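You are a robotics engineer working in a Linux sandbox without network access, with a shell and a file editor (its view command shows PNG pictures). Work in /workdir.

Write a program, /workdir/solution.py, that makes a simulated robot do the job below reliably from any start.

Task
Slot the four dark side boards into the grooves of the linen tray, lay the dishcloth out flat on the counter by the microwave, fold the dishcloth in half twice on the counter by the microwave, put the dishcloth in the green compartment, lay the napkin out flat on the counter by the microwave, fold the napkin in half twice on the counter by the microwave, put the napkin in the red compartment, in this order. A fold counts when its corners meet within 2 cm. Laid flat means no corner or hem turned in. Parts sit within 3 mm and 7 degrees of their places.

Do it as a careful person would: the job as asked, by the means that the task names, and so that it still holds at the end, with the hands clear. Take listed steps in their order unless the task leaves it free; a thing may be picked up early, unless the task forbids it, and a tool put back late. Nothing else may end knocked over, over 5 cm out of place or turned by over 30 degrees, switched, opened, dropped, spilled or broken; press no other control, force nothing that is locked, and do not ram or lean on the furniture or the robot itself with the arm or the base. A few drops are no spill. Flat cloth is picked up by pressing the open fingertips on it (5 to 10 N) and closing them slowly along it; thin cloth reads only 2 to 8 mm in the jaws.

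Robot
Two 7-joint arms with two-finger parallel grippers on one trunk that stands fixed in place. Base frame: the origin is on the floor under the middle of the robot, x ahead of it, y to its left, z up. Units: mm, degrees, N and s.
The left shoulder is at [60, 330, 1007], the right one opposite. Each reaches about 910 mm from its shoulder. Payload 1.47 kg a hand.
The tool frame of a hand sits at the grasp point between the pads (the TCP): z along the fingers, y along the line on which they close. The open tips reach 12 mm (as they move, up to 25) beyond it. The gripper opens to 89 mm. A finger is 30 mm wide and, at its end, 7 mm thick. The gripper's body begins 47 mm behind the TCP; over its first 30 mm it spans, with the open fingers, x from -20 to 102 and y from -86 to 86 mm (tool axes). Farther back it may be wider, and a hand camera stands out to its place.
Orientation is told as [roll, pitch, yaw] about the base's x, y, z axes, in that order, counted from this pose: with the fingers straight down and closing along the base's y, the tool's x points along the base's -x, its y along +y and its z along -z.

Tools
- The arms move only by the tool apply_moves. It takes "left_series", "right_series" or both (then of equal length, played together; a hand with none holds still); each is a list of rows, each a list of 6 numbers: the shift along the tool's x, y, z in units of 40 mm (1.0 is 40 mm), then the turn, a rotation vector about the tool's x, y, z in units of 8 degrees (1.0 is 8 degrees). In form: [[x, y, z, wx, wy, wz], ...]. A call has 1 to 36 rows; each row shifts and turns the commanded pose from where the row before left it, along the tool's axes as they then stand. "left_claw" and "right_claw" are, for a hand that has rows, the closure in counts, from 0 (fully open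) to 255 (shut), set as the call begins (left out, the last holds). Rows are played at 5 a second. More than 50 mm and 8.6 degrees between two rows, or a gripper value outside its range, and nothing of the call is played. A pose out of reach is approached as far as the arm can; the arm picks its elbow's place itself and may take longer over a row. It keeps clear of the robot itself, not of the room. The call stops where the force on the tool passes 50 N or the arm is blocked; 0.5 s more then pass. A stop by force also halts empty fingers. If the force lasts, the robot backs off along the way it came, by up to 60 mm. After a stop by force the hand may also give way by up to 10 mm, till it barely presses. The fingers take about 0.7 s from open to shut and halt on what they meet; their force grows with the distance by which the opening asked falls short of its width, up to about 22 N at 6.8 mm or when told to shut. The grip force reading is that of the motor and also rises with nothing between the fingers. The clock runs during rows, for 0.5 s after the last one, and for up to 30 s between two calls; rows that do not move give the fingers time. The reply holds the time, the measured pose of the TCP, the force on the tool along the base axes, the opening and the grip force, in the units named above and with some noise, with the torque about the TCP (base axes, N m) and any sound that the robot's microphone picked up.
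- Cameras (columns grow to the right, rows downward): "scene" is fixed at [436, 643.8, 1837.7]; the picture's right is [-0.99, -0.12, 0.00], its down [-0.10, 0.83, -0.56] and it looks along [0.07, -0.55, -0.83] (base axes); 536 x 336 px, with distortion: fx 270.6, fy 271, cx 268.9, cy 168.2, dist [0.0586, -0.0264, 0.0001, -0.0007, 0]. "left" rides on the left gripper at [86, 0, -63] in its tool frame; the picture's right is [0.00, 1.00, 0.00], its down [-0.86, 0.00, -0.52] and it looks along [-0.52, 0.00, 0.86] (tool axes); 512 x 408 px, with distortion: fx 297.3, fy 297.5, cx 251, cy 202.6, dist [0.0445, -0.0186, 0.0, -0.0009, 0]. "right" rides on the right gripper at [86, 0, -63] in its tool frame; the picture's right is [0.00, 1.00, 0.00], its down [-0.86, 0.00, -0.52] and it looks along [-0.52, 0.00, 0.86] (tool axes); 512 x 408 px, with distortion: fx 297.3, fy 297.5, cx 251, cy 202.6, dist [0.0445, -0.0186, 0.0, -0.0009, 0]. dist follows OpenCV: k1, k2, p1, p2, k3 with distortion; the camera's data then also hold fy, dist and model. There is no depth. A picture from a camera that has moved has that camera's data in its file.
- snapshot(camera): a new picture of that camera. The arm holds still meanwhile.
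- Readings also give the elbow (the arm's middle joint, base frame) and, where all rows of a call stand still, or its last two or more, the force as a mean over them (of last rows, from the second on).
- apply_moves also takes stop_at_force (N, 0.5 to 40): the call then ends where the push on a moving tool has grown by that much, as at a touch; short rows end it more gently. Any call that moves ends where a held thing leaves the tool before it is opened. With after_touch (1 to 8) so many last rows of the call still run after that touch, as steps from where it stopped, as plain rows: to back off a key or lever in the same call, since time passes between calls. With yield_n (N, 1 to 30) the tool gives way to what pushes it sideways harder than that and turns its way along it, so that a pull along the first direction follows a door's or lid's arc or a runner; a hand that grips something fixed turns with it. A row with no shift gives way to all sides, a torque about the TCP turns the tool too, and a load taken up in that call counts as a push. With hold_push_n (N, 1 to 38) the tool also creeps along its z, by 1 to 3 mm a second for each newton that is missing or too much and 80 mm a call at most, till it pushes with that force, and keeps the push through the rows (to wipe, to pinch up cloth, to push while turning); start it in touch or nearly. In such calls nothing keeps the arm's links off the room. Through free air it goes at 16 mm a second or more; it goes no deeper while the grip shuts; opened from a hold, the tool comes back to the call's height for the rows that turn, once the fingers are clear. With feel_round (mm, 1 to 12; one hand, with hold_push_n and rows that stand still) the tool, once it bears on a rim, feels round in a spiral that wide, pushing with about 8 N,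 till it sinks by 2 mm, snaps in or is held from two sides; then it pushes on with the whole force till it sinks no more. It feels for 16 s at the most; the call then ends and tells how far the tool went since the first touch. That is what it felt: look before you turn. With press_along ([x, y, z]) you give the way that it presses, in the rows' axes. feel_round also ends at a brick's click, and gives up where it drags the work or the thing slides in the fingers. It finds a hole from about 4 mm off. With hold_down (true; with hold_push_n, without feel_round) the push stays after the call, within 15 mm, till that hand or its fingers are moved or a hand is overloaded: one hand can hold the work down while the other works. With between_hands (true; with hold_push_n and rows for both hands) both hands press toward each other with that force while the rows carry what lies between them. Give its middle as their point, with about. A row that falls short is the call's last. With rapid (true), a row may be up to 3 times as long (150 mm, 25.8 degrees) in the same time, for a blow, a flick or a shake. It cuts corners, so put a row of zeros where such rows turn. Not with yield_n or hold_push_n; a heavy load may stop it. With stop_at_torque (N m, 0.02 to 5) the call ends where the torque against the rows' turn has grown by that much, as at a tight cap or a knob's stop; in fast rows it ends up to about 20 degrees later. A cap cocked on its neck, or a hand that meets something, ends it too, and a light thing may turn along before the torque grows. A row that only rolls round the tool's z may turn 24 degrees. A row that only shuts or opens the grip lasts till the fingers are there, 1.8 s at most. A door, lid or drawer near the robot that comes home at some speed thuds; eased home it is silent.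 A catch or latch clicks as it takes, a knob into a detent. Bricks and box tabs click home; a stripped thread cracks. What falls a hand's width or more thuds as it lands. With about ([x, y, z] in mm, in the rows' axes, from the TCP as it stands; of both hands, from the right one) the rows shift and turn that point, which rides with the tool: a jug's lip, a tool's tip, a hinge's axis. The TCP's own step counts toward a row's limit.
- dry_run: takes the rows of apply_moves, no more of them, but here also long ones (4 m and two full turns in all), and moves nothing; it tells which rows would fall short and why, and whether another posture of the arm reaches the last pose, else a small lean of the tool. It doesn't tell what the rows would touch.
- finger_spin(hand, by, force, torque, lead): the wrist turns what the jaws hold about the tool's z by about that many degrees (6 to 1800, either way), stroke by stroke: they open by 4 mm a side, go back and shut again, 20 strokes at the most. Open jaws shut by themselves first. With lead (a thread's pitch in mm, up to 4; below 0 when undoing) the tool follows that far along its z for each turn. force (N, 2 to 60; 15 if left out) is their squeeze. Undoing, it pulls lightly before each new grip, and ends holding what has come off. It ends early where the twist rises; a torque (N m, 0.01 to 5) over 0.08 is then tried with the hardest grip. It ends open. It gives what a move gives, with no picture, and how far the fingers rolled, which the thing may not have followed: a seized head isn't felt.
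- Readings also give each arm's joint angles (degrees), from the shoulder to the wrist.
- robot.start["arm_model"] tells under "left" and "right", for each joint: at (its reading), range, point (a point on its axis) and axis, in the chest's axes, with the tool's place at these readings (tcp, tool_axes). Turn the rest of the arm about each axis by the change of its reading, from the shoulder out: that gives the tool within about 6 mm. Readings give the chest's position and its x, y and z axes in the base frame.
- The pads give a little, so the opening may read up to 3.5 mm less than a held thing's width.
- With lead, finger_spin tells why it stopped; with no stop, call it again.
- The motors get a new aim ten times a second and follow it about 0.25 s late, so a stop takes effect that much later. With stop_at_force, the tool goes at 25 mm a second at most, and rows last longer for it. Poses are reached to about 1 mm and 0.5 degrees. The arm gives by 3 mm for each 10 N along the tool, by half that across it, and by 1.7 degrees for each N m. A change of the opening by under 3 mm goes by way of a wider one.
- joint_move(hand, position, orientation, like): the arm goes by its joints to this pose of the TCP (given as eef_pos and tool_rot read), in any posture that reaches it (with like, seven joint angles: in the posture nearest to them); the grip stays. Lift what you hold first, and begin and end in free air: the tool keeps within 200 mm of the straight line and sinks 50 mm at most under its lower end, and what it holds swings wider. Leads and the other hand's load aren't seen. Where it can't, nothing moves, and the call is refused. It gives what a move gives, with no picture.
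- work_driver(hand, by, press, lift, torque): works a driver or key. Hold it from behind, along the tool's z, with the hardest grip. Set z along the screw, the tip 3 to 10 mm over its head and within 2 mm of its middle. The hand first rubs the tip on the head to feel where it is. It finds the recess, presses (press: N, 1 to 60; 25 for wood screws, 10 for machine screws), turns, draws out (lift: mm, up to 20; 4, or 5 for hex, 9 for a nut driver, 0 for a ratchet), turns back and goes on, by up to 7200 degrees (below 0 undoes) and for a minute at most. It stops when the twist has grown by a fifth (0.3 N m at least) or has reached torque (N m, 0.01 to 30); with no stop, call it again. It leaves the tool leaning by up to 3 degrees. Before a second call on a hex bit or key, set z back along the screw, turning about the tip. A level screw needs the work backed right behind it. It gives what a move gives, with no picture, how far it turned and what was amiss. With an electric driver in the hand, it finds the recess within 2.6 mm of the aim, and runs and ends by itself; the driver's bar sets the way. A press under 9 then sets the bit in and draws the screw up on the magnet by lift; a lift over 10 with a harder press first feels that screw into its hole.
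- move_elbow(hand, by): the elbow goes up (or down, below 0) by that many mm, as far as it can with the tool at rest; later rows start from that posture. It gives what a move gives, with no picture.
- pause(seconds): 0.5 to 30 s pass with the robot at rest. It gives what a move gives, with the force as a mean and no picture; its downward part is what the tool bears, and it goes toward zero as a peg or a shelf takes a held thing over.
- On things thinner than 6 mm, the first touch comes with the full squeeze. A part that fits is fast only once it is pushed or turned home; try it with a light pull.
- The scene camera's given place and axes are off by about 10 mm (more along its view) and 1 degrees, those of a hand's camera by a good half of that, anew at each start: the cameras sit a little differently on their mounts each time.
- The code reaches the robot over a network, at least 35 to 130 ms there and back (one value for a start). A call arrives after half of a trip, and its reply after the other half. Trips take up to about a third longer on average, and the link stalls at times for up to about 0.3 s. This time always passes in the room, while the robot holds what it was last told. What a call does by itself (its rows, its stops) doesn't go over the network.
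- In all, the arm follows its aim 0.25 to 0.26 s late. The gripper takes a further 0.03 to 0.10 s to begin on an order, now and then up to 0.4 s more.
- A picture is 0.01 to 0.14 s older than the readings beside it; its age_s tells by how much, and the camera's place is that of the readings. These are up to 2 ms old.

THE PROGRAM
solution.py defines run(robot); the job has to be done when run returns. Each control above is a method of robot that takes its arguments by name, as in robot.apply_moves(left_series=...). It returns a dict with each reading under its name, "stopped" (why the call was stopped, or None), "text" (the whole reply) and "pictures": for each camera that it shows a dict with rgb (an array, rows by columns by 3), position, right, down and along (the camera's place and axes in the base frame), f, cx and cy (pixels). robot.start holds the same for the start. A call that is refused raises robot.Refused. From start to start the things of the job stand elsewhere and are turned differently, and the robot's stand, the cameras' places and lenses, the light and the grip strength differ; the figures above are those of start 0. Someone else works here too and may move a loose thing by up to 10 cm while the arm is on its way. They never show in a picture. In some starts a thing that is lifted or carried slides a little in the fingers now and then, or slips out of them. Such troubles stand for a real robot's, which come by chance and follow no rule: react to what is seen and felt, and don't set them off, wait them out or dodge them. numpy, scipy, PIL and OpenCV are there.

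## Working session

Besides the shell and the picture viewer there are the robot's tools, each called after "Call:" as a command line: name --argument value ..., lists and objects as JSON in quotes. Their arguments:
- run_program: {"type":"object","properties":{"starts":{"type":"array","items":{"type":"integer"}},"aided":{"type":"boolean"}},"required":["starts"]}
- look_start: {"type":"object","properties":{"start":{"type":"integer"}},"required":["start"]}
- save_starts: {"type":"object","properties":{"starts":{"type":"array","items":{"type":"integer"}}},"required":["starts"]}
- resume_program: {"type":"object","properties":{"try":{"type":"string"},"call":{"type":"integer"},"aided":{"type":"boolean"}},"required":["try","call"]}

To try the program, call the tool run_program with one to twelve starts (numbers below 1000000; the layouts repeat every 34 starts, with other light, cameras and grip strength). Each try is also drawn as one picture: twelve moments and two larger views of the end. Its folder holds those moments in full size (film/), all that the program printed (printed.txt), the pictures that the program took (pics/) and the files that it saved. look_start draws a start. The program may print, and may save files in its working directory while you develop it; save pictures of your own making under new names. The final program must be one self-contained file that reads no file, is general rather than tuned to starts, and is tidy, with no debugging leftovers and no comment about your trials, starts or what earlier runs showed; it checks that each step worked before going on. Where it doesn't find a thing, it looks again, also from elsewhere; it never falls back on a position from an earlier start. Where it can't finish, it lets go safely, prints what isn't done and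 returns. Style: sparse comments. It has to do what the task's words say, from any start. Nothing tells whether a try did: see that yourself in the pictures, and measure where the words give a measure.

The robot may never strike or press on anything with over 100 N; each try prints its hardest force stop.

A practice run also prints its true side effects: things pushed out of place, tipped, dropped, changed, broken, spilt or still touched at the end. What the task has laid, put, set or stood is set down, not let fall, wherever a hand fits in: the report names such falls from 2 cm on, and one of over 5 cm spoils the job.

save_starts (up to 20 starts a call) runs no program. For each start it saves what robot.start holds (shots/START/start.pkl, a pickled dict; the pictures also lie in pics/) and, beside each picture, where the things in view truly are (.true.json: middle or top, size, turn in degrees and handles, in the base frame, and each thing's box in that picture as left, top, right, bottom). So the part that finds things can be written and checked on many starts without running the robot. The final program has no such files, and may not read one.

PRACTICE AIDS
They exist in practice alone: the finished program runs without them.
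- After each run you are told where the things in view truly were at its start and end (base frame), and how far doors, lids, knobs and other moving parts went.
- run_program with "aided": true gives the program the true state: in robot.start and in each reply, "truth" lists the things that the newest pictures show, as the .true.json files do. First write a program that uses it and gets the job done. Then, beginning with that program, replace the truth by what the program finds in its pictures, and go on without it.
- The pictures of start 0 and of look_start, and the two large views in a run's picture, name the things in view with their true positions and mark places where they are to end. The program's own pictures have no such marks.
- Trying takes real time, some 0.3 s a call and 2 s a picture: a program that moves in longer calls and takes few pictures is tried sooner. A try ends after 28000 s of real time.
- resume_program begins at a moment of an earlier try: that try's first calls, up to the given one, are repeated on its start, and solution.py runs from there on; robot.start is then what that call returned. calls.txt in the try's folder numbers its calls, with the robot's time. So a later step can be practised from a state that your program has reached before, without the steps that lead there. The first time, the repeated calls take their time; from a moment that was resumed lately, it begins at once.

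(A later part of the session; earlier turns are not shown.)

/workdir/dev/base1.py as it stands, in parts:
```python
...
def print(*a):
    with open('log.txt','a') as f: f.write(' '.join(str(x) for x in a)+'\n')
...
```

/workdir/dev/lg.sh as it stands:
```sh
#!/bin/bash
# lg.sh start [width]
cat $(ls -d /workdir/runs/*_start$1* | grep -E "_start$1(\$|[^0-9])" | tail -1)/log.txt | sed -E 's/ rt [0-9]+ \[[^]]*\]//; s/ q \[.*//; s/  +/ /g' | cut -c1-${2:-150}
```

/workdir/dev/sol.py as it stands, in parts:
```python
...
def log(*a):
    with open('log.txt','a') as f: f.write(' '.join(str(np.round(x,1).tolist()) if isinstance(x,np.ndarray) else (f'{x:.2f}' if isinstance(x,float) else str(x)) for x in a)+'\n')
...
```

```bash
cd /workdir; cat > dev/fl.py <<'P'
import sys,re,ast,numpy as np
# fl.py run start lo hi : fold log in table coordinates
OFF={**{k:(50,50) for k in (3,7,8,12,20,23,25)},**{k:(-50,50) for k in (5,15,30)},14:(-50,-50),33:(0,100)}
run=sys.argv[1]
for a in sys.argv[2:]:
    s,lo,hi=map(int,a.split(':')); o=np.array([*OFF.get(s%34,(0,0)),0])+[360,270,910]; n=0; print('==',s)
    for l in open(f'/workdir/runs/{run}_start{s}/log.txt'):
        m=re.match(r'(see|final)#(\d+)',l)
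        if m: n=int(m.group(2))
        if not lo<=n<=hi or l.startswith(('shut','  fold','  flat','untw','tray','  mid r','  ends')): continue
        if n==hi and not m: continue
        k=re.search(r'\[\[\d+, -?\d+, \d{3,4}\].*?\]\]',l)
        if k: l=l.replace(k.group(0),' '.join('%d,%d,%d'%tuple(c) for c in np.array(ast.literal_eval(k.group(0)))-o))
        l=re.sub(r' t [0-9.]+( \d{4,})?','',l); l=re.sub(r' rt \d+ \[.*?\]','',l); l=re.sub(r' q \[.*','',l); l=re.sub(r'\.00?\b','',l).replace(', ',',')
        if l.startswith('crease'): l='cr'+l.split(',')[2].split(']')[0]
        if l.startswith('  hem'): l='hem '+'/'.join('%d'%float(x) for x in l.split()[2:])
        print(('\n' if m or l.startswith('  w') else ' | ')+l.strip(),end='')
    print()
P
python3 dev/fl.py 045 56:10:12 26:9:11 39:12:16 48:25:27 2:16:20 34:5:9 35:10:14 37:9:13
```

```text
== 56

see#10 27,-50,8 30,-43,8 26,-34,10 35,-43,4 0.26 936 GAP4 16 | hem -34/21/-26/-99 | hem -34/123/-25/-99
see#11 -23,-44,0 -19,-37,3 -23,-28,4 -14,-38,1 0.25 936 GAP4 16 | hem -29/21/26/29 | hem -29/126/32/31
w shut -8,-42,2 -4,-34,2 -3,-24,10 1,-36,1 [2,3.4] [[2,0,4],[0,0,0]] [3,2]
w laid 53,-469,38 179,-608,20 103,-439,42 55,-461,27 [2,2.5] [[0,0,1],[1,0,0]] [2,2]
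final#12 [-4,-17] 53,-469,38 179,-608,20 100,-439,17 55,-461,27 0.30 956
== 26

see#9 43,-25,5 45,-28,10 53,-23,1 47,-29,1 0.26 930 GAP4 13 | hem -26/21/-40/-99 | hem -26/119/-33/-99
see#10 -19,-33,5 -16,-37,10 -8,-30,1 -14,-37,1 0.26 927 GAP4 13 | hem -31/21/21/10 | hem -31/121/21/13
w shut -6,-30,18 -6,-35,20 -5,-30,0 -5,-37,13 [4,11.1] [[0,0,3],[0,-1,0]] [3,2]
w laid 93,-443,54 93,-447,55 98,-427,17 94,-450,48 [4,11] [[-1,0,0],[0,1,0]] [1,0]
final#11 [5,4] 83,-442,19 84,-446,22 98,-427,17 78,-450,17 0.26 949 GAP4 30
== 39

see#12 36,-23,5 35,-26,8 42,-24,1 34,-38,2 0.26 936 GAP4 16 | hem -25/21/-30/-99 | hem -25/119/-19/-99
see#13 -10,-31,5 -11,-34,8 -4,-31,1 -11,-46,2 0.26 935 GAP4 16 | hem -32/21/15/5 | hem -32/122/22/8
see#14 -11,-31,5 -12,-34,7 -5,-31,1 -12,-46,2 0.26 935 GAP4 16 | hem -32/21/16/6 | hem -32/122/24/9
see#15 -11,-31,5 -12,-34,7 -5,-31,1 -12,-46,2 0.26 935 GAP4 16 | hem -32/21/16/7 | hem -32/122/24/9
w shut -6,-30,13 -7,-32,17 -3,-30,1 -4,-46,12 [3.8,9.1] [[1,-1,3],[0,0,0]] [3,3]
w laid 89,-439,50 87,-441,54 83,-428,17 90,-456,49 [3.8,2.8] [[0,1,0],[0,1,0]] [2,2]
final#16 [1,8] 85,-443,20 85,-443,21 84,-428,17 73,-460,18 0.26 954 GAP4 33
== 48

see#25 38,-42,1 44,-44,15 46,-42,14 39,-52,5 0.27 927 GAP4 15 | hem -43/21/-31/-99 | hem -43/125/-31/-99
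see#26 -19,-47,-11 -19,-48,10 -18,-47,9 -22,-56,-1 0.25 926 GAP4 21 | hem -47/21/30/26 | hem -47/126/27/25
w shut -10,-45,1 -4,-46,15 -1,-44,11 -1,-53,11 [3.2,2.9] [[0,0,3],[-1,1,1]] [2,2]
w laid 142,-371,17 101,-244,50 104,-242,44 103,-251,45 [3,2.9] [[1,0,0],[0,0,-2]] [4,1]
final#27 [9,-4] 142,-371,17 95,-245,21 93,-245,20 89,-254,17 0.25 948
== 2

see#16 50,136,1 327,109,1 308,-169,1 32,-141,1 0.98 922
see#17 261,-41,7 258,-51,7 -25,-55,-8 -14,-51,-9 0.50 926 GAP2 10 11 | cr1.2 | cr0.4
see#18 258,-50,9 257,-54,7 -23,-60,-14 -14,-58,-11 0.50 924 GAP2 4 9 | hem -51/21/22/17 | hem -51/120/23/17
w shut 251,-53,10 250,-56,8 -4,-63,4 -9,-70,17 [3.4,3.1] [[0,0,0],[0,0,0]] [3,2] | mid l [399,229] [7,-4] 42,-37,7 29,-79,1
w laid 42,-36,9 29,-79,1 59,-51,18 51,-56,30 [2.9,3.1] [[1,0,-1],[0,0,0]] [2,5]
see#20 39,-35,4 17,-77,1 46,-49,6 34,-55,2 0.28 938 GAP4 47
== 34

see#5 377,-91,1 97,-120,1 60,159,1 342,189,1 0.99 918
see#6 -23,-63,-20 -18,-48,-4 265,-41,2 254,-49,1 0.51 936 GAP2 13 22 | cr3 | cr5.3
see#7 -21,-69,-24 -17,-58,-6 261,-49,2 252,-50,1 0.51 925 GAP2 9 21 | hem -56/21/19/18 | hem -56/119/24/16
w shut -36,-78,-21 -16,-66,24 249,-62,3 241,-62,1 [9.2,4.2] [[-1,0,1],[-1,0,4]] [2,2] | mid l [409,216] [17,-19] 47,-54,1 33,-99,1
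w laid 85,-109,3 52,-69,40 47,-54,1 32,-99,1 [2.6,3.7] [[0,0,0],[-1,0,0]] [3,3]
see#9 85,-109,3 39,-66,12 48,-54,1 32,-98,1 0.27 936 GAP4 66
== 35

see#10 321,-119,8 36,-125,1 24,154,1 310,166,1 1 918
see#11 -16,-54,-21 -12,-40,-10 265,-41,6 260,-49,4 0.49 928 GAP2 9 18 | cr5.2 | cr6.2
see#12 -4,-60,-27 -15,-50,-11 260,-48,9 255,-52,5 0.50 924 GAP2 7 21 | hem -51/21/17/19 | hem -51/119/22/16
w shut -22,-69,-28 -15,-66,30 252,-64,9 248,-67,6 [1.5,3.8] [[0,0,1],[0,0,4]] [3,3] | mid l [413,229] [21,-6] [[411,230,911]]
w laid 91,-98,4 54,-56,42 52,-37,1 14,-112,1 [1.5,3.6] [[-1,0,0],[0,0,0]] [5,1]
see#14 90,-98,5 45,-45,1 52,-37,1 14,-111,1 0.31 932 GAP4 83
== 37

see#9 365,-139,1 90,-151,1 69,132,1 352,141,1 0.99 920
see#10 -21,-61,-14 -21,-52,1 264,-41,2 258,-50,1 0.50 935 GAP2 10 17 | cr6 | cr3.3
see#11 -21,-61,-15 -22,-60,-3 263,-51,4 259,-53,2 0.50 921 GAP2 4 12 | hem -54/21/23/17 | hem -54/119/17/16
w shut -6,-61,11 -15,-59,29 257,-57,4 253,-58,2 [2.2,4.9] [[-1,0,1],[0,1,2]] [2,2] | mid l [443,262] [-0,-22] 53,-26,1 32,-66,1
w laid 51,-63,24 39,-61,41 58,-26,1 31,-62,1 [2.2,3.9] [[0,0,1],[0,0,0]] [2,1]
see#13 43,-60,5 27,-60,6 58,-26,1 32,-61,1 0.27 939 GAP4 46
```

```bash
cd /workdir; sed -n '/def second_fold/,/def recover/p' dev/i_linen_037.py | cut -c1-150; for r in 033 034 035 036 037 038 039 040 041 042; do for d in runs/${r}_*; do [ -f $d/log.txt ] && echo -n "$(basename $d | sed s/_start/:/) $(grep -oE '^final|GAP[24].*|MISHAP.{12}' $d/log.txt | tr '\n' ',' | sed 's/GAP/G/g' | cut -c1-150); " ; done; echo; done
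```

```text
033:3 ; 
034:3 G2 14 20,G4 65,G4 60,MISHAP stopped in ,; 
035:3 G2 10 18,G4 64,final,G4 79,; 
036:0 ; 036:1 ; 036:14 ; 036:22 ; 036:3 ; 036:33 ; 036:5 ; 036:9 ; 
037:0 G2 23 26,MISHAP out of reac,G2 23 26,MISHAP out of reac,G2 23 26,MISHAP out of reac,G2 23 26,MISHAP out of reac,G2 23 26,MISHAP out of reac,G2 23 26,M; 037:1 G2 9 19,MISHAP stopped in ,G2 9 19,MISHAP stopped in ,G2 9 19,MISHAP stopped in ,G2 9 19,G4 41,final,G4 84,; 037:14 MISHAP the pinch c,G2 6 18,MISHAP out of reac,G2 6 18,MISHAP out of reac,G2 6 18,MISHAP out of reac,; 037:22 G2 22 29,MISHAP out of reac,G2 22 29,G4 25,MISHAP out of reac,G4 25,MISHAP out of reac,G4 25,final,G4 83,G2 7 29,G4 32,MISHAP out of reac,G4 32,MISHAP; 037:3 G2 8 22,MISHAP out of reac,G2 8 22,MISHAP out of reac,G2 8 22,MISHAP out of reac,G2 8 22,MISHAP out of reac,G2 8 22,MISHAP out of reac,G2 8 22,MISHAP ; 037:33 G2 5 22,MISHAP out of reac,G2 5 22,MISHAP out of reac,G2 5 22,MISHAP out of reac,G2 5 22,MISHAP out of reac,G2 5 22,MISHAP out of reac,G2 5 22,MISHAP ; 037:5 G2 17 29,MISHAP out of reac,G2 17 29,MISHAP out of reac,G2 17 29,MISHAP out of reac,G2 17 29,MISHAP out of reac,G2 17 29,MISHAP out of reac,G2 17 29,M; 037:9 G2 24 28,MISHAP out of reac,G2 24 28,MISHAP out of reac,G2 24 28,MISHAP out of reac,G2 24 28,MISHAP out of reac,G2 24 28,MISHAP out of reac,G2 24 28,M; 

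039:33 G2 4 6,G2 4 7,G2 3 7,G2 5 7,G2 7 8,final,; 
040:33 G2 7 9,G2 8 9,G2 9 9,G2 6 9,G4 19,G4 21,final,G4 30,; 
041:33 G2 10 24,G4 21,G4 22,; 
042:0 G2 9 12,G2 10 17,G4 29,G4 27,final,G4 23,MISHAP the pinch c,MISHAP the pinch c,; 042:1 ; 042:14 G2 8 9,G4 9,G4 9,final,G4 16,G2 12 16,G4 19,G4 18,final,G4 19,; 042:22 ; 042:3 ; 042:33 ; 042:5 G2 6 10,G4 17,G4 16,MISHAP stopped in ,G4 14,G4 27,G4 33,; 042:9 ; 
```

```bash
cd /workdir; python3 dev/fl.py 045 2:29:32 7:20:24 15:23:25 22:12:16 34:21:25 39:23:27 48:21:25 56:19:21 56:32:36 | cut -c1-200; for s in 7 15 34 37 56 67; do echo "== $s"; dev/lg.sh $s 110 | sed -n '1,/BOARDS/p' | grep -vE "^(calib| board)" | tail -9 | sed -E 's/ r t [0-9.]+//'; done
```

```text
== 2

see#29 73,-190,1 346,-200,15 385,80,1 92,101,1 0.98 925
see#30 -24,-43,-8 -10,-52,-15 269,-44,1 269,-39,1 0.50 926 GAP2 5 18 | cr1.2 | cr3.5
see#31 -23,-48,-8 -10,-53,-15 269,-45,1 268,-44,1 0.50 923 GAP2 1 15 | hem -46/21/20/23 | hem -46/124/18/20
w shut -10,-59,21 -4,-49,-16 268,-44,3 261,-39,1 [1.5,2.4] [[-1,-1,0],[0,0,3]] [4,1] | mid l [355,162] [-37,-71] [[346,149,899]]
w laid 44,-47,32 160,-187,30 -16,-121,-11 79,38,5 [1.5,2.2] [[-1,0,0],[0,0,0]] [3,2]
== 7

see#20 71,-193,2 360,-176,17 363,102,1 73,93,1 0.97 927
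see#21 -16,-32,0 0,-39,-13 280,-46,3 270,-43,1 0.50 925 GAP2 10 21 | cr2.6 | cr2
see#22 -14,-34,1 0,-39,-13 280,-47,7 270,-46,4 0.50 921 GAP2 10 20 | hem -35/21/14/14 | hem -35/125/20/17
w shut -6,-34,17 -7,-42,-12 277,-49,7 268,-48,5 [2.1,2.5] [[0,0,1],[0,1,3]] [1,1] | mid l [430,243] [-13,-40] 19,-89,1 40,-55,8
w laid 28,-72,29 126,-167,19 18,-85,1 43,-53,8 [2.1,2] [[0,0,-1],[0,0,3]] [1,3]
see#24 15,-74,4 128,-167,16 16,-84,1 43,-53,8 0.28 935
== 15

see#23 9,-143,1 297,-106,8 266,179,1 -11,143,-21 0.97 918
see#24 -27,-42,-10 -10,-48,-7 281,-66,6 259,-26,1 0.54 926 GAP2 18 45 | cr-0.2 | cr2.3
see#25 -26,-52,-14 -8,-52,-12 280,-66,6 257,-33,1 0.53 925 GAP2 18 40
== 22

see#12 368,-127,3 87,-139,1 75,143,1 354,126,7 0.98 930
see#13 -16,-54,-20 -18,-37,-4 261,-42,15 248,-58,17 0.49 931 GAP2 20 23 | cr5.8 | cr4.4
see#14 -17,-55,-20 -19,-46,-5 259,-51,17 246,-67,17 0.49 932 GAP2 17 20 | hem -47/21/17/17 | hem -47/119/24/18
w shut -20,-56,-22 -11,-48,20 251,-60,17 238,-76,17 [1.8,10.2] [[0,0,0],[1,1,0]] [2,1] | mid l [407,213] [16,-21] 47,-58,6 41,-96,1
w laid 136,-150,7 54,-55,32 47,-58,5 40,-96,1 [1.8,9.2] [[0,0,0],[0,0,0]] [2,0]
see#16 138,-150,4 50,-56,4 46,-58,4 38,-97,1 0.27 944
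== 34

see#21 348,107,1 331,-183,8 38,-175,1 59,108,6 0.98 924
see#22 274,-45,4 -19,-51,-3 -22,-36,1 260,-49,2 0.51 926 GAP2 14 15 | cr4.5 | cr2.1
see#23 275,-45,4 -19,-52,1 -20,-43,6 260,-53,7 0.52 928 GAP2 10 17 | hem -45/21/21/17 | hem -45/119/24/16
w shut 270,-45,4 -9,-53,24 -12,-47,29 256,-52,7 [1.9,1.8] [[1,0,5],[1,0,4]] [3,3] | mid l [406,227] [14,-7] 47,-38,3 57,-48,10
w laid 47,-37,4 57,-48,34 54,-42,39 57,-48,10 [1.9,1.8] [[0,-1,0],[1,1,0]] [2,0]
see#25 45,-38,5 45,-48,12 41,-44,18 57,-49,9 0.26 928 GAP4 19
== 39

see#23 35,-177,1 323,-224,4 382,48,2 97,98,3 0.96 926
see#24 -21,-33,-8 -16,-55,-18 267,-43,5 259,-44,9 0.50 925 GAP2 9 24 | cr1.8 | cr2.3
see#25 -22,-46,-14 -15,-67,-23 263,-44,6 256,-48,8 0.50 924 GAP2 8 23 | hem -44/21/17/25 | hem -44/124/23/21
w shut -5,-49,14 -22,-72,-18 254,-39,6 242,-42,8 [2.2,3] [[0,0,2],[1,1,4]] [1,4] | mid l [309,167] [-34,-117] [[307,162,911]]
w laid 51,-38,27 138,-151,2 -3,-159,1 87,-5,7 [2.2,2.4] [[0,0,0],[0,0,0]] [1,1]
see#27 22,-41,1 138,-151,2 -3,-159,1 87,-5,7 0.36 941
== 48

see#21 59,157,1 22,-130,1 316,-170,1 342,115,8 0.98 923
see#22 283,-39,6 -8,-30,1 -15,-35,3 275,-50,5 0.49 926 GAP2 8 13 | cr2.4 | cr0.8
see#23 281,-44,11 -7,-35,3 -15,-36,4 275,-50,5 0.51 922 GAP2 8 10 | hem -36/21/21/13 | hem -36/125/24/20
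w shut 279,-44,11 -5,-37,18 -4,-36,15 273,-50,5 [2.9,2.2] [[0,0,1],[0,0,1]] [2,2] | mid l [349,177] [3,-8] 38,-43,1 43,-53,9
w laid 38,-42,1 52,-44,31 54,-43,27 42,-52,9 [2.8,2.2] [[1,0,0],[1,0,0]] [2,2]
see#25 38,-42,1 44,-44,15 46,-42,14 39,-52,5 0.27 927 GAP4 15
== 56

see#19 17,-150,1 303,-108,10 266,176,1 -16,139,-15 0.97 920
see#20 -24,-43,-16 -8,-47,-13 277,-60,5 262,-26,1 0.53 926 GAP2 16 37 | cr3.6 | cr2.6
see#21 -23,-51,-18 -7,-49,-13 276,-61,5 260,-33,1 0.52 925 GAP2 16 32
== 56

see#32 356,-105,2 64,-134,1 37,159,8 320,180,9 0.98 921
see#33 -19,-51,-22 -16,-37,-14 266,-39,22 261,-47,1 0.51 932 GAP2 16 23 | cr4.7 | cr2.7
see#34 -14,-52,-26 -14,-45,-18 259,-46,28 260,-51,6 0.49 938 GAP2 10 22 | hem -43/21/13/23 | hem -43/119/19/23
w shut -8,-53,2 -4,-53,6 252,-49,20 251,-55,1 [3.4,3.2] [[0,0,3],[0,1,4]] [1,4] | mid l [410,244] [18,11] [[411,245,911]]
w laid 67,-32,4 70,-33,19 51,-25,1 27,-89,7 [2.5,3.2] [[0,1,1],[-1,0,0]] [3,3]
see#36 67,-31,2 44,-31,1 50,-25,1 27,-88,8 0.29 932 GAP4 69
== 7
closeup None
closeup None
closeup None
closeup None
closeup None
FAIL boards a side board could not be picked up
BOARDS F [-0.5, 0.3, 1.3] w 29.50 0.20
== 15
pressed 27.9 F [0.0, -0.8, 0.4] w 0.00 22.90
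tray [454.9, -96.2] -0.10
closeup [0.5, 0.5]
closeup None
closeup [-1.8, -1.1]
closeup [-3.1, -1.6]
closeup [-1.9, -1.9]
FAIL boards a side board could not be picked up
BOARDS F [-0.3, 0.0, -0.1] w 29.50 0.10
== 34
closeup [-0.2, 0.3]
offset [-0.0, 0.0] grasp [5.4, 4.3] inhand [7.9, 0.0]
corner [-1.6 0.1 4.7 0.1 0.1 0.3] F [0.6, -0.5, 1.5] w 5.90 27.00
corner [-0. 0.4 4.5 -0.4 -0.1 -0.1] F [0.0, -0.7, 0.3] w 5.90 27.40
corner [ 1.2 0.5 4.5 -0. -0.4 -0.1] F [-0.8, -0.8, 0.6] w 5.90 27.00
corner [-2.3 -1.4 4.5 0.2 0.7 -0.2] F [0.8, 0.7, -0.3] w 5.90 27.10
corner [ 1.8 1. 4.6 -0. -0.5 -0.1] F [-0.5, 0.6, 0.7] w 5.90 27.20
FAIL boards slot
BOARDS F [-0.5, 0.2, 0.1] w 30.30 0.10
== 37
closeup [-0.5, -0.3]
offset [-0.6, -0.2] grasp [7.2, 4.0] inhand [7.7, -0.7]
corner [ 1.2 0.3 -3.3 0.1 0.1 0.2] F [0.5, -0.6, 0.6] w 6.20 26.90
slid [-1.6 0.5 -3.3 0.2 -0.2 0.1] F [1.3, 0.0, -0.1] w 6.20 26.60
down [-0.9 1. 5.1 0.1 -0.1 -0.2] F [-2.2, -0.6, 2.0] w 6.20 26.80
slid [-2.1 -0.4 -4.8 -0.3 -0.3 0.1] F [0.8, 1.6, -1.0] w 6.20 26.90
down [-0.5 -0.2 4.4 -0.1 0.5 -0.1] F [-0.5, 0.3, 0.7] w 6.20 27.10
FAIL boards slot
BOARDS F [0.9, -0.7, -0.3] w 29.90 0.00
== 56
closeup [0.5, 0.5]
offset [-0.4, -0.0] grasp [6.2, 5.9] inhand [7.4, 0.5]
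corner [ 0.4 -0.4 -2.6 0. -0.2 0.2] F [-0.1, -0.6, 1.5] w 5.90 27.20
slid [-0.9 -0.3 -2.8 0. -0.1 0.1] F [1.0, -0.1, 3.3] w 5.90 27.20
down [-0.6 -0.1 4. 0. 0.2 -0.3] F [-0.2, 0.2, 0.8] w 5.90 27.40
slid [-1.9 0. -5.1 -0.1 0.1 0.3] F [0.1, 0.5, 0.0] w 5.90 27.30
down [ 0.3 -0.4 4.2 -0.2 0.2 0.1] F [-0.2, 0.8, 1.7] w 5.90 26.90
FAIL boards slot
BOARDS F [-0.3, -0.8, 0.7] w 30.30 0.00
== 67
closeup [0.4, 1.5]
offset [0.1, 0.2] grasp [6.4, 4.4] inhand [6.9, -0.7]
corner [ 0.7 0.5 -2.7 -0.3 -0.1 0.3] F [0.3, -0.5, -0.2] w 5.90 27.30
slid [ 0.7 -1.8 -5.1 -0.2 0.1 -0.1] F [-1.3, 1.3, -1.2] w 5.90 26.20
down [ 0.1 -1.9 5.2 -0.1 0.4 0.2] F [0.4, 0.6, 0.3] w 5.90 27.00
slid [ 0.7 -1.6 -4.5 -0.2 -0.1 -0.4] F [-0.1, 0.6, -1.0] w 5.90 27.20
down [ 0.5 -0.3 5.5 -0.1 -0.2 0.2] F [0.1, -0.1, 1.2] w 5.90 27.60
FAIL boards slot
BOARDS F [0.3, -0.4, -0.3] w 29.80 0.00
```

```bash
cd /workdir; wc -l parts/*.py; cat parts/a_core.py
```

```text
  247 parts/a_core.py
  102 parts/b_tray.py
   60 parts/c_boardsee.py
  149 parts/d_clothsee.py
   15 parts/e_counter.py
  113 parts/f_survey.py
  137 parts/g_boards.py
  223 parts/h_fingers.py
  302 parts/i_linen.py
 1348 total
"""Build the linen tray, then flatten, fold and stow the dishcloth and the napkin."""
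import contextlib
import itertools

import cv2
import numpy as np
from scipy import ndimage
from scipy.optimize import least_squares
from scipy.spatial.transform import Rotation

HANDS = ("left", "right")
SIDE = {"left": 1, "right": -1}
OTHER = {"left": "right", "right": "left"}
FINGERS_DOWN = np.diag([-1.0, 1.0, -1.0])
OPEN = 88.7
TIP = 24.5
WRIST_BACK, WRIST_ASIDE, ARM_SPAN = 247.0, 76.0, 636.0

DISC_GAP, DISC_RADIUS, TRAY_FLOOR = 194.0, 30.0, 16.0
BOARD_LENGTH, BOARD_THICK, BOARD_HEIGHT, BOARD_TOP = 180.0, 6.0, 54.0, 59.0
TRAY_HALF = np.array([102.0, 203.0])
CLOTH_SIDES = {"green": 284.0, "red": 296.0}
CLOTH_SIDE, BITE, OVERHANG = 290.0, 33.0, 24.0
GROOVES = [(95, -98, 90), (95, 98, 90), (-2, 194, 0), (-2, -194, 0)]


class Failure(Exception):
    """A step that cannot be completed."""


def unit(v):
    return np.asarray(v, float) / max(np.linalg.norm(v), 1e-9)


def heading(degrees):
    return np.array([np.cos(np.radians(degrees)), np.sin(np.radians(degrees))])


def bearing(v):
    return np.degrees(np.arctan2(v[1], v[0]))


def nearest(angle, to, period=360):
    return to + (angle - to + period / 2) % period - period / 2


def pose(xy, z, yaw, lean=(0, 0)):
    """TCP place, unwrapped yaw, and the level direction in which the fingers lean (degrees)."""
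    return np.array([xy[0], xy[1], z, yaw, lean[0], lean[1]], float)


def shifted(p, xy=(0, 0), z=0.0):
    return p + pose(xy, z, 0)


def lean_matrix(lean):
    return Rotation.from_rotvec([lean[1], -lean[0], 0], degrees=True).as_matrix()


def axes(p):
    return lean_matrix(p[4:]) @ Rotation.from_euler("z", p[3], degrees=True).as_matrix() @ FINGERS_DOWN


def pose_of(place, frame, near_yaw):
    z = frame[:, 2]
    lean = np.degrees(np.arctan2(np.hypot(z[0], z[1]), -z[2])) * unit(z[:2])
    spin = lean_matrix(lean).T @ frame @ FINGERS_DOWN
    return pose(place, place[2], nearest(bearing(spin[:, 0]), near_yaw), lean)


def row_between(a, b):
    frame = axes(a)
    turn = Rotation.from_matrix(frame.T @ axes(b)).as_rotvec(degrees=True)
    return np.r_[frame.T @ (b[:3] - a[:3]) / 40, turn / 8].tolist()


class View:
    """A picture with its camera; mount corrects the given place and axes, in the camera's frame."""

    def __init__(self, picture, mount=(0,) * 6):
        self.picture = picture
        self.rgb = picture["rgb"]
        given = Rotation.from_matrix(np.array([picture[k] for k in ("right", "down", "along")]).T)
        self.origin = np.array(picture["position"]) + given.apply(mount[:3])
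        self.frame = (given * Rotation.from_rotvec(mount[3:], degrees=True)).as_matrix()
        self.lens = np.array([[picture["f"], 0, picture["cx"]],
                              [0, picture.get("fy", picture["f"]), picture["cy"]], [0, 0, 1]])
        self.dist = np.array(picture.get("dist", np.zeros(5)), float)

    def rays(self, pixels):
        flat = cv2.undistortPoints(np.asarray(pixels, float).reshape(-1, 1, 2), self.lens, self.dist)[:, 0]
        return np.c_[flat, np.ones(len(flat))] @ self.frame.T

    def on_level(self, pixels, z):
        rays = self.rays(pixels)
        return self.origin[:2] + rays[:, :2] * ((z - self.origin[2]) / np.minimum(rays[:, 2:], -1e-3))

    def project(self, points):
        local = (np.asarray(points, float) - self.origin) @ self.frame
        depth = np.maximum(local[..., 2], 1e-3)
        x, y = local[..., 0] / depth, local[..., 1] / depth
        r = np.minimum(x * x + y * y, 2.0)
        k1, k2, p1, p2, k3 = self.dist
        gain = 1 + r * (k1 + r * (k2 + r * k3))
        x, y = np.clip(x, -3, 3), np.clip(y, -3, 3)
        u = x * gain + 2 * p1 * x * y + p2 * (r + 2 * x * x)
        v = y * gain + 2 * p2 * x * y + p1 * (r + 2 * y * y)
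        return np.stack([u, v], -1) * np.diag(self.lens)[:2] + self.lens[:2, 2]

    def sample(self, image, xy, z, outside=0):
        """Values of an image at the level places xy (rows by columns by 2)."""
        pixels = self.project(np.dstack([xy, np.broadcast_to(z, xy.shape[:2])])).astype(np.float32)
        return cv2.remap(image, pixels, None, cv2.INTER_LINEAR, borderValue=outside)

    def tints(self):
        """Log ratios of red and of blue to green."""
        light = np.log(cv2.GaussianBlur(self.rgb.astype(np.float32), (0, 0), 0.6) + 6)
        return light[..., 0] - light[..., 1], light[..., 2] - light[..., 1]


class Arms:
    """Moves the hands through absolute poses and keeps the latest readings."""

    def __init__(self, robot):
        self.robot = robot
        self.reading = robot.start
        self.mount = {hand: np.zeros(6) for hand in HANDS}
        chest = np.array(robot.start["chest position"])
        self.shoulder = {hand: chest + robot.start["arm_model"][hand]["point"][0] for hand in HANDS}
        self.aim = {hand: self.measured(hand) for hand in HANDS}
        self.opening = {hand: self.width(hand) for hand in HANDS}

    def measured(self, hand):
        place = self.reading[hand + "_eef_pos"]
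        turn = Rotation.from_euler("xyz", self.reading[hand + "_tool_rot"], degrees=True)
        wound = SIDE[hand] * (self.reading[hand + "_joint angles"][6] + 180)
        return pose_of(place, turn.as_matrix() @ FINGERS_DOWN, bearing(self.outward(hand, place)) + wound)

    def width(self, hand):
        return self.reading[hand + "_grip_width"]

    def force(self, hand):
        return np.array(self.reading[hand + "_force"])

    def span(self, hand, p):
        """Distance from the shoulder to the wrist that the pose needs."""
        z = axes(p)[:, 2]
        arm = p[:3] - WRIST_BACK * z - self.shoulder[hand]
        return np.hypot(arm @ z, np.linalg.norm(arm - (arm @ z) * z) - WRIST_ASIDE)

    def outward(self, hand, xy):
        return unit(xy[:2] - self.shoulder[hand][:2])

    def reaching(self, hand, p, way=None, most=65):
        """The pose with the least added lean that brings it within reach."""
        if self.span(hand, p) <= ARM_SPAN:
            return p
        way = self.outward(hand, p) if way is None else way
        options = [p + pose((0, 0), 0, 0, way * lean) for lean in range(most + 1)]
        return min(options, key=lambda q: max(self.span(hand, q), ARM_SPAN))

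    def move(self, paths, step=100, turn=22, grip=None, rest=0, **options):
        """Play the hands' waypoints together; returns why it stopped early, or None."""
        paths = {hand: [self.reaching(hand, p) for p in np.atleast_2d(path)] for hand, path in paths.items()}
        tracks = {hand: [self.aim[hand]] for hand in paths}
        for leg in range(max(map(len, paths.values()))):
            goals = {hand: path[min(leg, len(path) - 1)] for hand, path in paths.items()}
            gaps = np.array([goals[hand] - tracks[hand][-1] for hand in paths])
            shift = np.linalg.norm(gaps[:, :3], axis=1).max() / (step[leg] if np.ndim(step) else step)
            swing = (np.abs(gaps[:, 3]) + np.linalg.norm(gaps[:, 4:], axis=1)).max() / turn
            count = int(np.ceil(max(shift, swing, 0.5)))
            for hand in paths:
                tracks[hand] += list(np.linspace(tracks[hand][-1], goals[hand], count + 1)[1:])
        for hand, track in tracks.items():
            track += [track[-1]] * rest
            if grip is not None:
                self.opening[hand] = grip
                options[hand + "_claw"] = int(np.clip(round(255 * (1 - grip / OPEN)), 0, 255))
        done, rows = 0, len(track) - 1
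        while done < rows:
            parts = {hand: [self.aim[hand]] + track[done + 1:done + 37] for hand, track in tracks.items()}
            stopped = self.play(parts, options)
            if not stopped:
                done += 36
            elif "left the tool" in stopped and all(self.opening[hand] for hand in parts):
                done += max(1, np.argmin(sum(np.linalg.norm(part[1:] - self.aim[hand], axis=1)
                                             for hand, part in parts.items())))
            else:
                return stopped
        return None

    def play(self, tracks, options):
        series = {hand + "_series": [row_between(a, b) for a, b in zip(track, track[1:])]
                  for hand, track in tracks.items()}
        rows = np.concatenate(list(series.values()))
        if np.linalg.norm(rows[:, :3], axis=1).max() > 1.24 or np.linalg.norm(rows[:, 3:], axis=1).max() > 1.06:
            series["rapid"] = True
        self.reading = self.robot.apply_moves(**series, **options)
        stopped = self.reading["stopped"]
        for hand, track in tracks.items():
            short = np.linalg.norm(self.measured(hand) - track[-1]) > 12 + 1.2 * np.linalg.norm(self.force(hand))
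            if short and not stopped: say(self, hand, "SHORT %s" % track[-1].round().tolist())  #D
            self.aim[hand] = self.measured(hand) if short or stopped else track[-1]
        if stopped and "as was asked" not in stopped: log("STOP", self.reading["clock"], stopped)  #D
        return stopped

    def grip(self, hands, opening, rest=0):
        return self.move({hand: self.aim[hand] for hand in hands}, grip=opening, rest=rest)

    def untwist(self, hand):
        """Bring an elbow that has wandered sideways back over the arm."""
        joints = self.reading[hand + "_joint angles"]
        if abs(joints[2]) > 30 or joints[5] < 0:
            with contextlib.suppress(self.robot.Refused):
                self.reading = self.robot.joint_move(
                    hand=hand, position=self.reading[hand + "_eef_pos"], orientation=self.reading[hand + "_tool_rot"],
                    like=[0, 0, 0, 90, 0, 90, joints[6]])
                self.aim[hand] = self.measured(hand)
            say(self, hand, "untwisted %s" % [round(q) for q in joints])  #D

    def settle(self, hand, goal, point, within=0.3):
        """Nudge the hand until a point that rides with it is level with where the goal would put it."""
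        local = axes(goal).T @ (point - goal[:3])
        for _ in range(4):
            now = self.measured(hand)
            gap = (point - now[:3] - axes(now) @ local)[:2]
            if np.linalg.norm(gap) < within:
                break
            self.move({hand: shifted(self.aim[hand], gap)})

    def look(self, camera):
        return dbg_look(self, camera)  #D
        return View(self.robot.snapshot(camera=camera)["pictures"][camera], self.mount[camera])

    def viewpoint(self, hand, target, distance, yaw, lean, right=0.0, down=-0.15):
        """A reachable pose that shows the target above the fingers in the hand's picture."""
        start = View(self.robot.start["pictures"][hand])
        turn = Rotation.from_euler("xyz", self.robot.start[hand + "_tool_rot"], degrees=True)
        tool = turn.as_matrix() @ FINGERS_DOWN
        sight = tool.T @ (start.origin - self.robot.start[hand + "_eef_pos"]
                          + distance * start.frame @ unit([right, down, 1]))
        options = []
        for extra in range(0, 41, 2):
            p = pose((0, 0), 0, yaw, lean + extra * self.outward(hand, target))
            p[:3] = target - axes(p) @ sight
            options.append(p)
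        return min(options, key=lambda q: max(self.span(hand, q), ARM_SPAN - 15))
```

```bash
cd /workdir; cat parts/c_boardsee.py parts/g_boards.py
```

```text
def level_grid(centre, yaw, along, across):
    """Level places, rows running along the heading yaw and columns to its left."""
    return centre + along[:, None, None] * heading(yaw) + across[None, :, None] * heading(yaw + 90)


def dark_wood(view):
    red, blue = view.tints()
    return (red > 0.25) & (red < 0.85) & (red + 0.55 * blue > 0.12) & (blue < -0.08)


def standing_boards(views, centre, z):
    """Top edges of boards: narrow brown stripes that all the views put at the same place at height z."""
    span = np.arange(-260.0, 260.0)
    tops = [(view, view.rgb[..., 0] * dark_wood(view).astype(np.float32)) for view in views]
    shade = np.min([view.sample(top, level_grid(centre, 0, span, span), z) for view, top in tops], axis=0)
    hits = []
    for yaw in np.arange(-90, 90, 1.0):
        taps = (level_grid(-span[0], yaw, span, span)[..., ::-1]).astype(np.float32)
        turned = cv2.blur(cv2.remap(shade, taps, None, cv2.INTER_LINEAR), (3, 1))
        flank = np.maximum(np.roll(turned, 6, 1), np.roll(turned, -6, 1))
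        score = cv2.blur(np.clip((turned - flank) / (0.4 * turned + 12), 0, 1), (5, int(BOARD_LENGTH) - 1))
        peaks = np.argwhere((score > 0.45) & (score == cv2.dilate(score, np.ones((61, 15)))))
        hits += [(score[i, j], centre + span[i] * heading(yaw) + span[j] * heading(yaw + 90), yaw) for i, j in peaks]
    boards = []
    for score, middle, yaw in sorted(hits, key=lambda hit: -hit[0]):
        if all(abs((middle - other) @ heading(turn + 90)) > 10 or np.linalg.norm(middle - other) > 120
               for other, turn in boards):
            boards.append((middle, yaw))
            log("  board", float(score), middle, yaw)  #D
    return boards


def board_close_up(view, middle, yaw, z):
    """Refine a top edge's middle from the half that lies under the camera; None if it isn't there."""
    across, light = np.arange(-12, 12.1, 0.25), np.log(view.rgb.astype(np.float32) + 20)
    half = int(BOARD_THICK / 2 / 0.25)
    stations, offsets = np.array([35.0, 53.0, 71.0]), []
    brown = dark_wood(view).astype(np.float32)
    for station in stations:
        grid = level_grid(middle, yaw, station + np.arange(-9, 9, 0.5), across)
        slope = ndimage.gaussian_filter1d(view.sample(light, grid, z).mean(0), 1.5, axis=0, order=1)
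        edge = np.sqrt(np.linalg.norm(slope, axis=1))
        share = ndimage.uniform_filter1d(view.sample(brown, grid, z).mean(0), 2 * half - 6)
        offsets.append(across[np.argmax(np.roll(edge, half) * np.roll(edge, -half) * share * (np.abs(across) < 9))])
    middle = middle + np.median(offsets) * heading(yaw + 90)
    spine = view.sample(brown, level_grid(middle, yaw, np.arange(30.0, 65.0), np.zeros(1)), z)
    if np.diff(np.sort(offsets)).min() > 1 or spine.mean() < 0.8:
        return None
    along = np.arange(-30, 25, 0.25)
    strip = view.sample(light, level_grid(middle, yaw, BOARD_LENGTH / 2 + along, np.arange(-1.5, 1.6, 0.5)), z)
    strip = ndimage.gaussian_filter1d(strip.mean(1), 1.5, axis=0)
    tint = strip[:, [0, 2]] - strip[:, [1]]
    beyond = np.linalg.norm(tint - np.median(tint[:40], axis=0), axis=1) > 0.13
    change = np.argmax(ndimage.binary_opening(beyond, np.ones(4)))
    if change < 20:
        return None
    edge = np.linalg.norm(np.gradient(strip, axis=0), axis=1)
    return middle + along[change - 8 + np.argmax(edge[change - 8:change + 3])] * heading(yaw)


class Joiner:
    """Moves the side boards from the rack into the tray's grooves with the right hand."""

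    HAND = "right"
    LEAN, DIP, CARRY = 20.0, 2.5, 72.0
    GRASP = np.array([6.0, 4.0])

    def __init__(self, place):
        self.place, self.arms = place, place.arms
        self.top = place.counter + BOARD_TOP
        self.depth = TRAY_FLOOR + BOARD_HEIGHT - BOARD_TOP
        self.grasp = self.GRASP.copy()
        self.waiting = []

    def holding(self, middle, yaw, rise=0.0, dip=0.0):
        """The hand's pose with the held board's top edge at middle, raised, and dipped at its near end."""
        ahead = self.grasp[0] - np.radians(dip) * (BOARD_HEIGHT + self.grasp[1])
        return pose(middle + ahead * heading(yaw), self.top + self.grasp[1] + rise, yaw - 180,
                    (self.LEAN + dip) * heading(yaw))

    def has_board(self):
        return 2 < self.arms.width(self.HAND) < 8

    def find_boards(self):
        arms, tray = self.arms, self.place.tray
        for spot in ((0, -290), (90, -330), (0, -420), (140, -150)):
            centre, views = tray.place(*spot), []
            for lean in (-10, 10):
                above = arms.viewpoint(self.HAND, np.r_[centre, self.top], 310, -180, (25, lean))
                arms.move({self.HAND: above}, grip=OPEN, rest=1)
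                views.append(arms.look(self.HAND))
            boards = [(middle, yaw) for middle, yaw in standing_boards(views, centre, self.top)
                      if min(np.linalg.norm(middle - tray.place(x, y)) for x, y, _ in GROOVES) > 15]
            if boards:
                return sorted(boards, key=lambda board: np.linalg.norm(board[0] - tray.xy))
        raise Failure("no side board was found")

    def fetch(self):
        arms, hand = self.arms, self.HAND
        self.grasp = self.GRASP.copy()
        for _ in range(5):
            self.waiting = self.waiting or self.find_boards()
            middle, yaw = self.waiting.pop(0)
            ahead = middle + 15 * heading(yaw)
            arms.move({hand: [self.holding(ahead, yaw, self.CARRY), self.holding(ahead, yaw, 36)]},
                      step=[80, 30], grip=22, rest=1)
            rough = middle  #D
            middle = board_close_up(arms.look(hand), middle, yaw, self.top)
            log("closeup", None if middle is None else middle - rough)  #D
            if middle is not None:
                path = [self.holding(middle, yaw, 29), self.holding(middle, yaw)]
                if not arms.move({hand: path}, step=5, stop_at_force=5):
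                    arms.grip([hand], 0)
                    if self.has_board():
                        now = arms.measured(hand)
                        self.grasp = np.array([(now[:2] - middle) @ heading(yaw), now[2] - self.top])
                        arms.move({hand: [shifted(arms.aim[hand], z=z) for z in (16, self.CARRY)]}, step=[6, 30])
                        if self.has_board():
                            return
                    arms.grip([hand], 22)
            arms.move({hand: shifted(arms.aim[hand], z=60)}, step=30)
            self.waiting = []
        raise Failure("a side board could not be picked up")

    def line_up(self, groove):
        """Measure the groove and the held board in one picture, with the board's end clear of the tray."""
        arms, hand = self.arms, self.HAND
        for _ in range(3):
            tray = self.place.tray
            middle, yaw = tray.place(*groove[:2]), tray.yaw + groove[2]
            beyond = tray.place(groove[0] + 30, groove[1])
            arms.move({hand: self.holding(beyond, yaw, self.CARRY)}, step=45, turn=14, rest=1)
            view = arms.look(hand)
            offset = self.place.tray_offset(view)
            if offset is not None and np.linalg.norm(offset) < 2:
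                now = arms.measured(hand)
                held = board_close_up(view, now[:2] - self.grasp[0] * heading(yaw), yaw, now[2] - self.grasp[1])
                log("offset", offset, "grasp", self.grasp, "inhand", None if held is None else np.array([heading(yaw), heading(yaw + 90)]) @ (now[:2] - held))  #D
                if held is not None:
                    self.grasp[0] = (now[:2] - held) @ heading(yaw)
                    offset += np.clip((now[:2] - held) @ heading(yaw + 90), -1, 1) * heading(yaw + 90)
                return middle + offset, yaw
            self.place.relocate_tray(hand)
        raise Failure("the linen tray keeps moving")

    def slot(self, middle, yaw):
        """Dip the near corner into the groove, slide it to the groove's end, and lower the rest."""
        arms, hand = self.arms, self.HAND
        drop = np.radians(self.DIP) * (BOARD_LENGTH / 2 + self.grasp[0])

        def dipped(along, aside, corner_height):
            return self.holding(middle + along * heading(yaw) + aside * heading(yaw + 90), yaw,
                                self.depth + drop + corner_height, self.DIP)

        for aside in (0, 0.8, -0.8, 1.6, -1.6):
            corner = middle + (3 - BOARD_LENGTH / 2) * heading(yaw) + aside * heading(yaw + 90)
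            arms.aim[hand] = arms.measured(hand)
            arms.move({hand: [dipped(3, aside, 6), dipped(3, aside, 2)]}, step=[25, 4])
            arms.settle(hand, dipped(3, aside, 2), np.r_[corner, self.place.tray.z + 2], 0.45)
            arms.aim[hand] = dipped(3, aside, 2 + arms.measured(hand)[2] - dipped(3, aside, 2)[2])
            arms.move({hand: dipped(3, aside, -4.5)}, step=2, stop_at_force=2.5)
            say(arms, hand, "corner %s" % (arms.measured(hand) - dipped(3, 0, 0)).round(1))  #D
            if arms.measured(hand)[2] < dipped(3, aside, -1.4)[2]:
                break
        else:
            return False
        for along in (-1.5, -3):
            arms.move({hand: dipped(along, aside, -4.5)}, step=2)
            say(arms, hand, "slid %s" % (arms.measured(hand) - dipped(0, 0, 0)).round(1))  #D
            level = self.holding(middle + (along + 1) * heading(yaw) + aside * heading(yaw + 90), yaw)
            arms.move({hand: [dipped(along, aside, -9.3), shifted(level, z=1.5), shifted(level, z=-3)]},
                      step=2, turn=1, stop_at_force=6)
            say(arms, hand, "down %s" % (arms.measured(hand) - level).round(1))  #D
            if arms.measured(hand)[2] < level[2] + 4:
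                return True
        return False

    def release_and_press(self, middle, yaw):
        """Let go, and press on the top edge to feel that the board is home."""
        arms, hand = self.arms, self.HAND
        arms.grip([hand], 18)
        over = pose(middle, self.top + 36, yaw - 180, self.LEAN * heading(yaw))
        arms.move({hand: [shifted(arms.aim[hand], z=34), over]}, step=20)
        arms.move({hand: [over, over, shifted(over, z=-16)]}, step=3, grip=0, stop_at_force=4)
        say(arms, hand, "pressed %.1f" % (arms.measured(hand)[2] - self.top))  #D
        arms.move({hand: shifted(over, z=20)})

    def build(self):
        for groove in GROOVES:
            self.fetch()
            middle, yaw = self.line_up(groove)
            if not self.slot(middle, yaw):
                raise Failure("slot")
            self.release_and_press(middle, yaw)
            self.place.relocate_tray(self.HAND)
```

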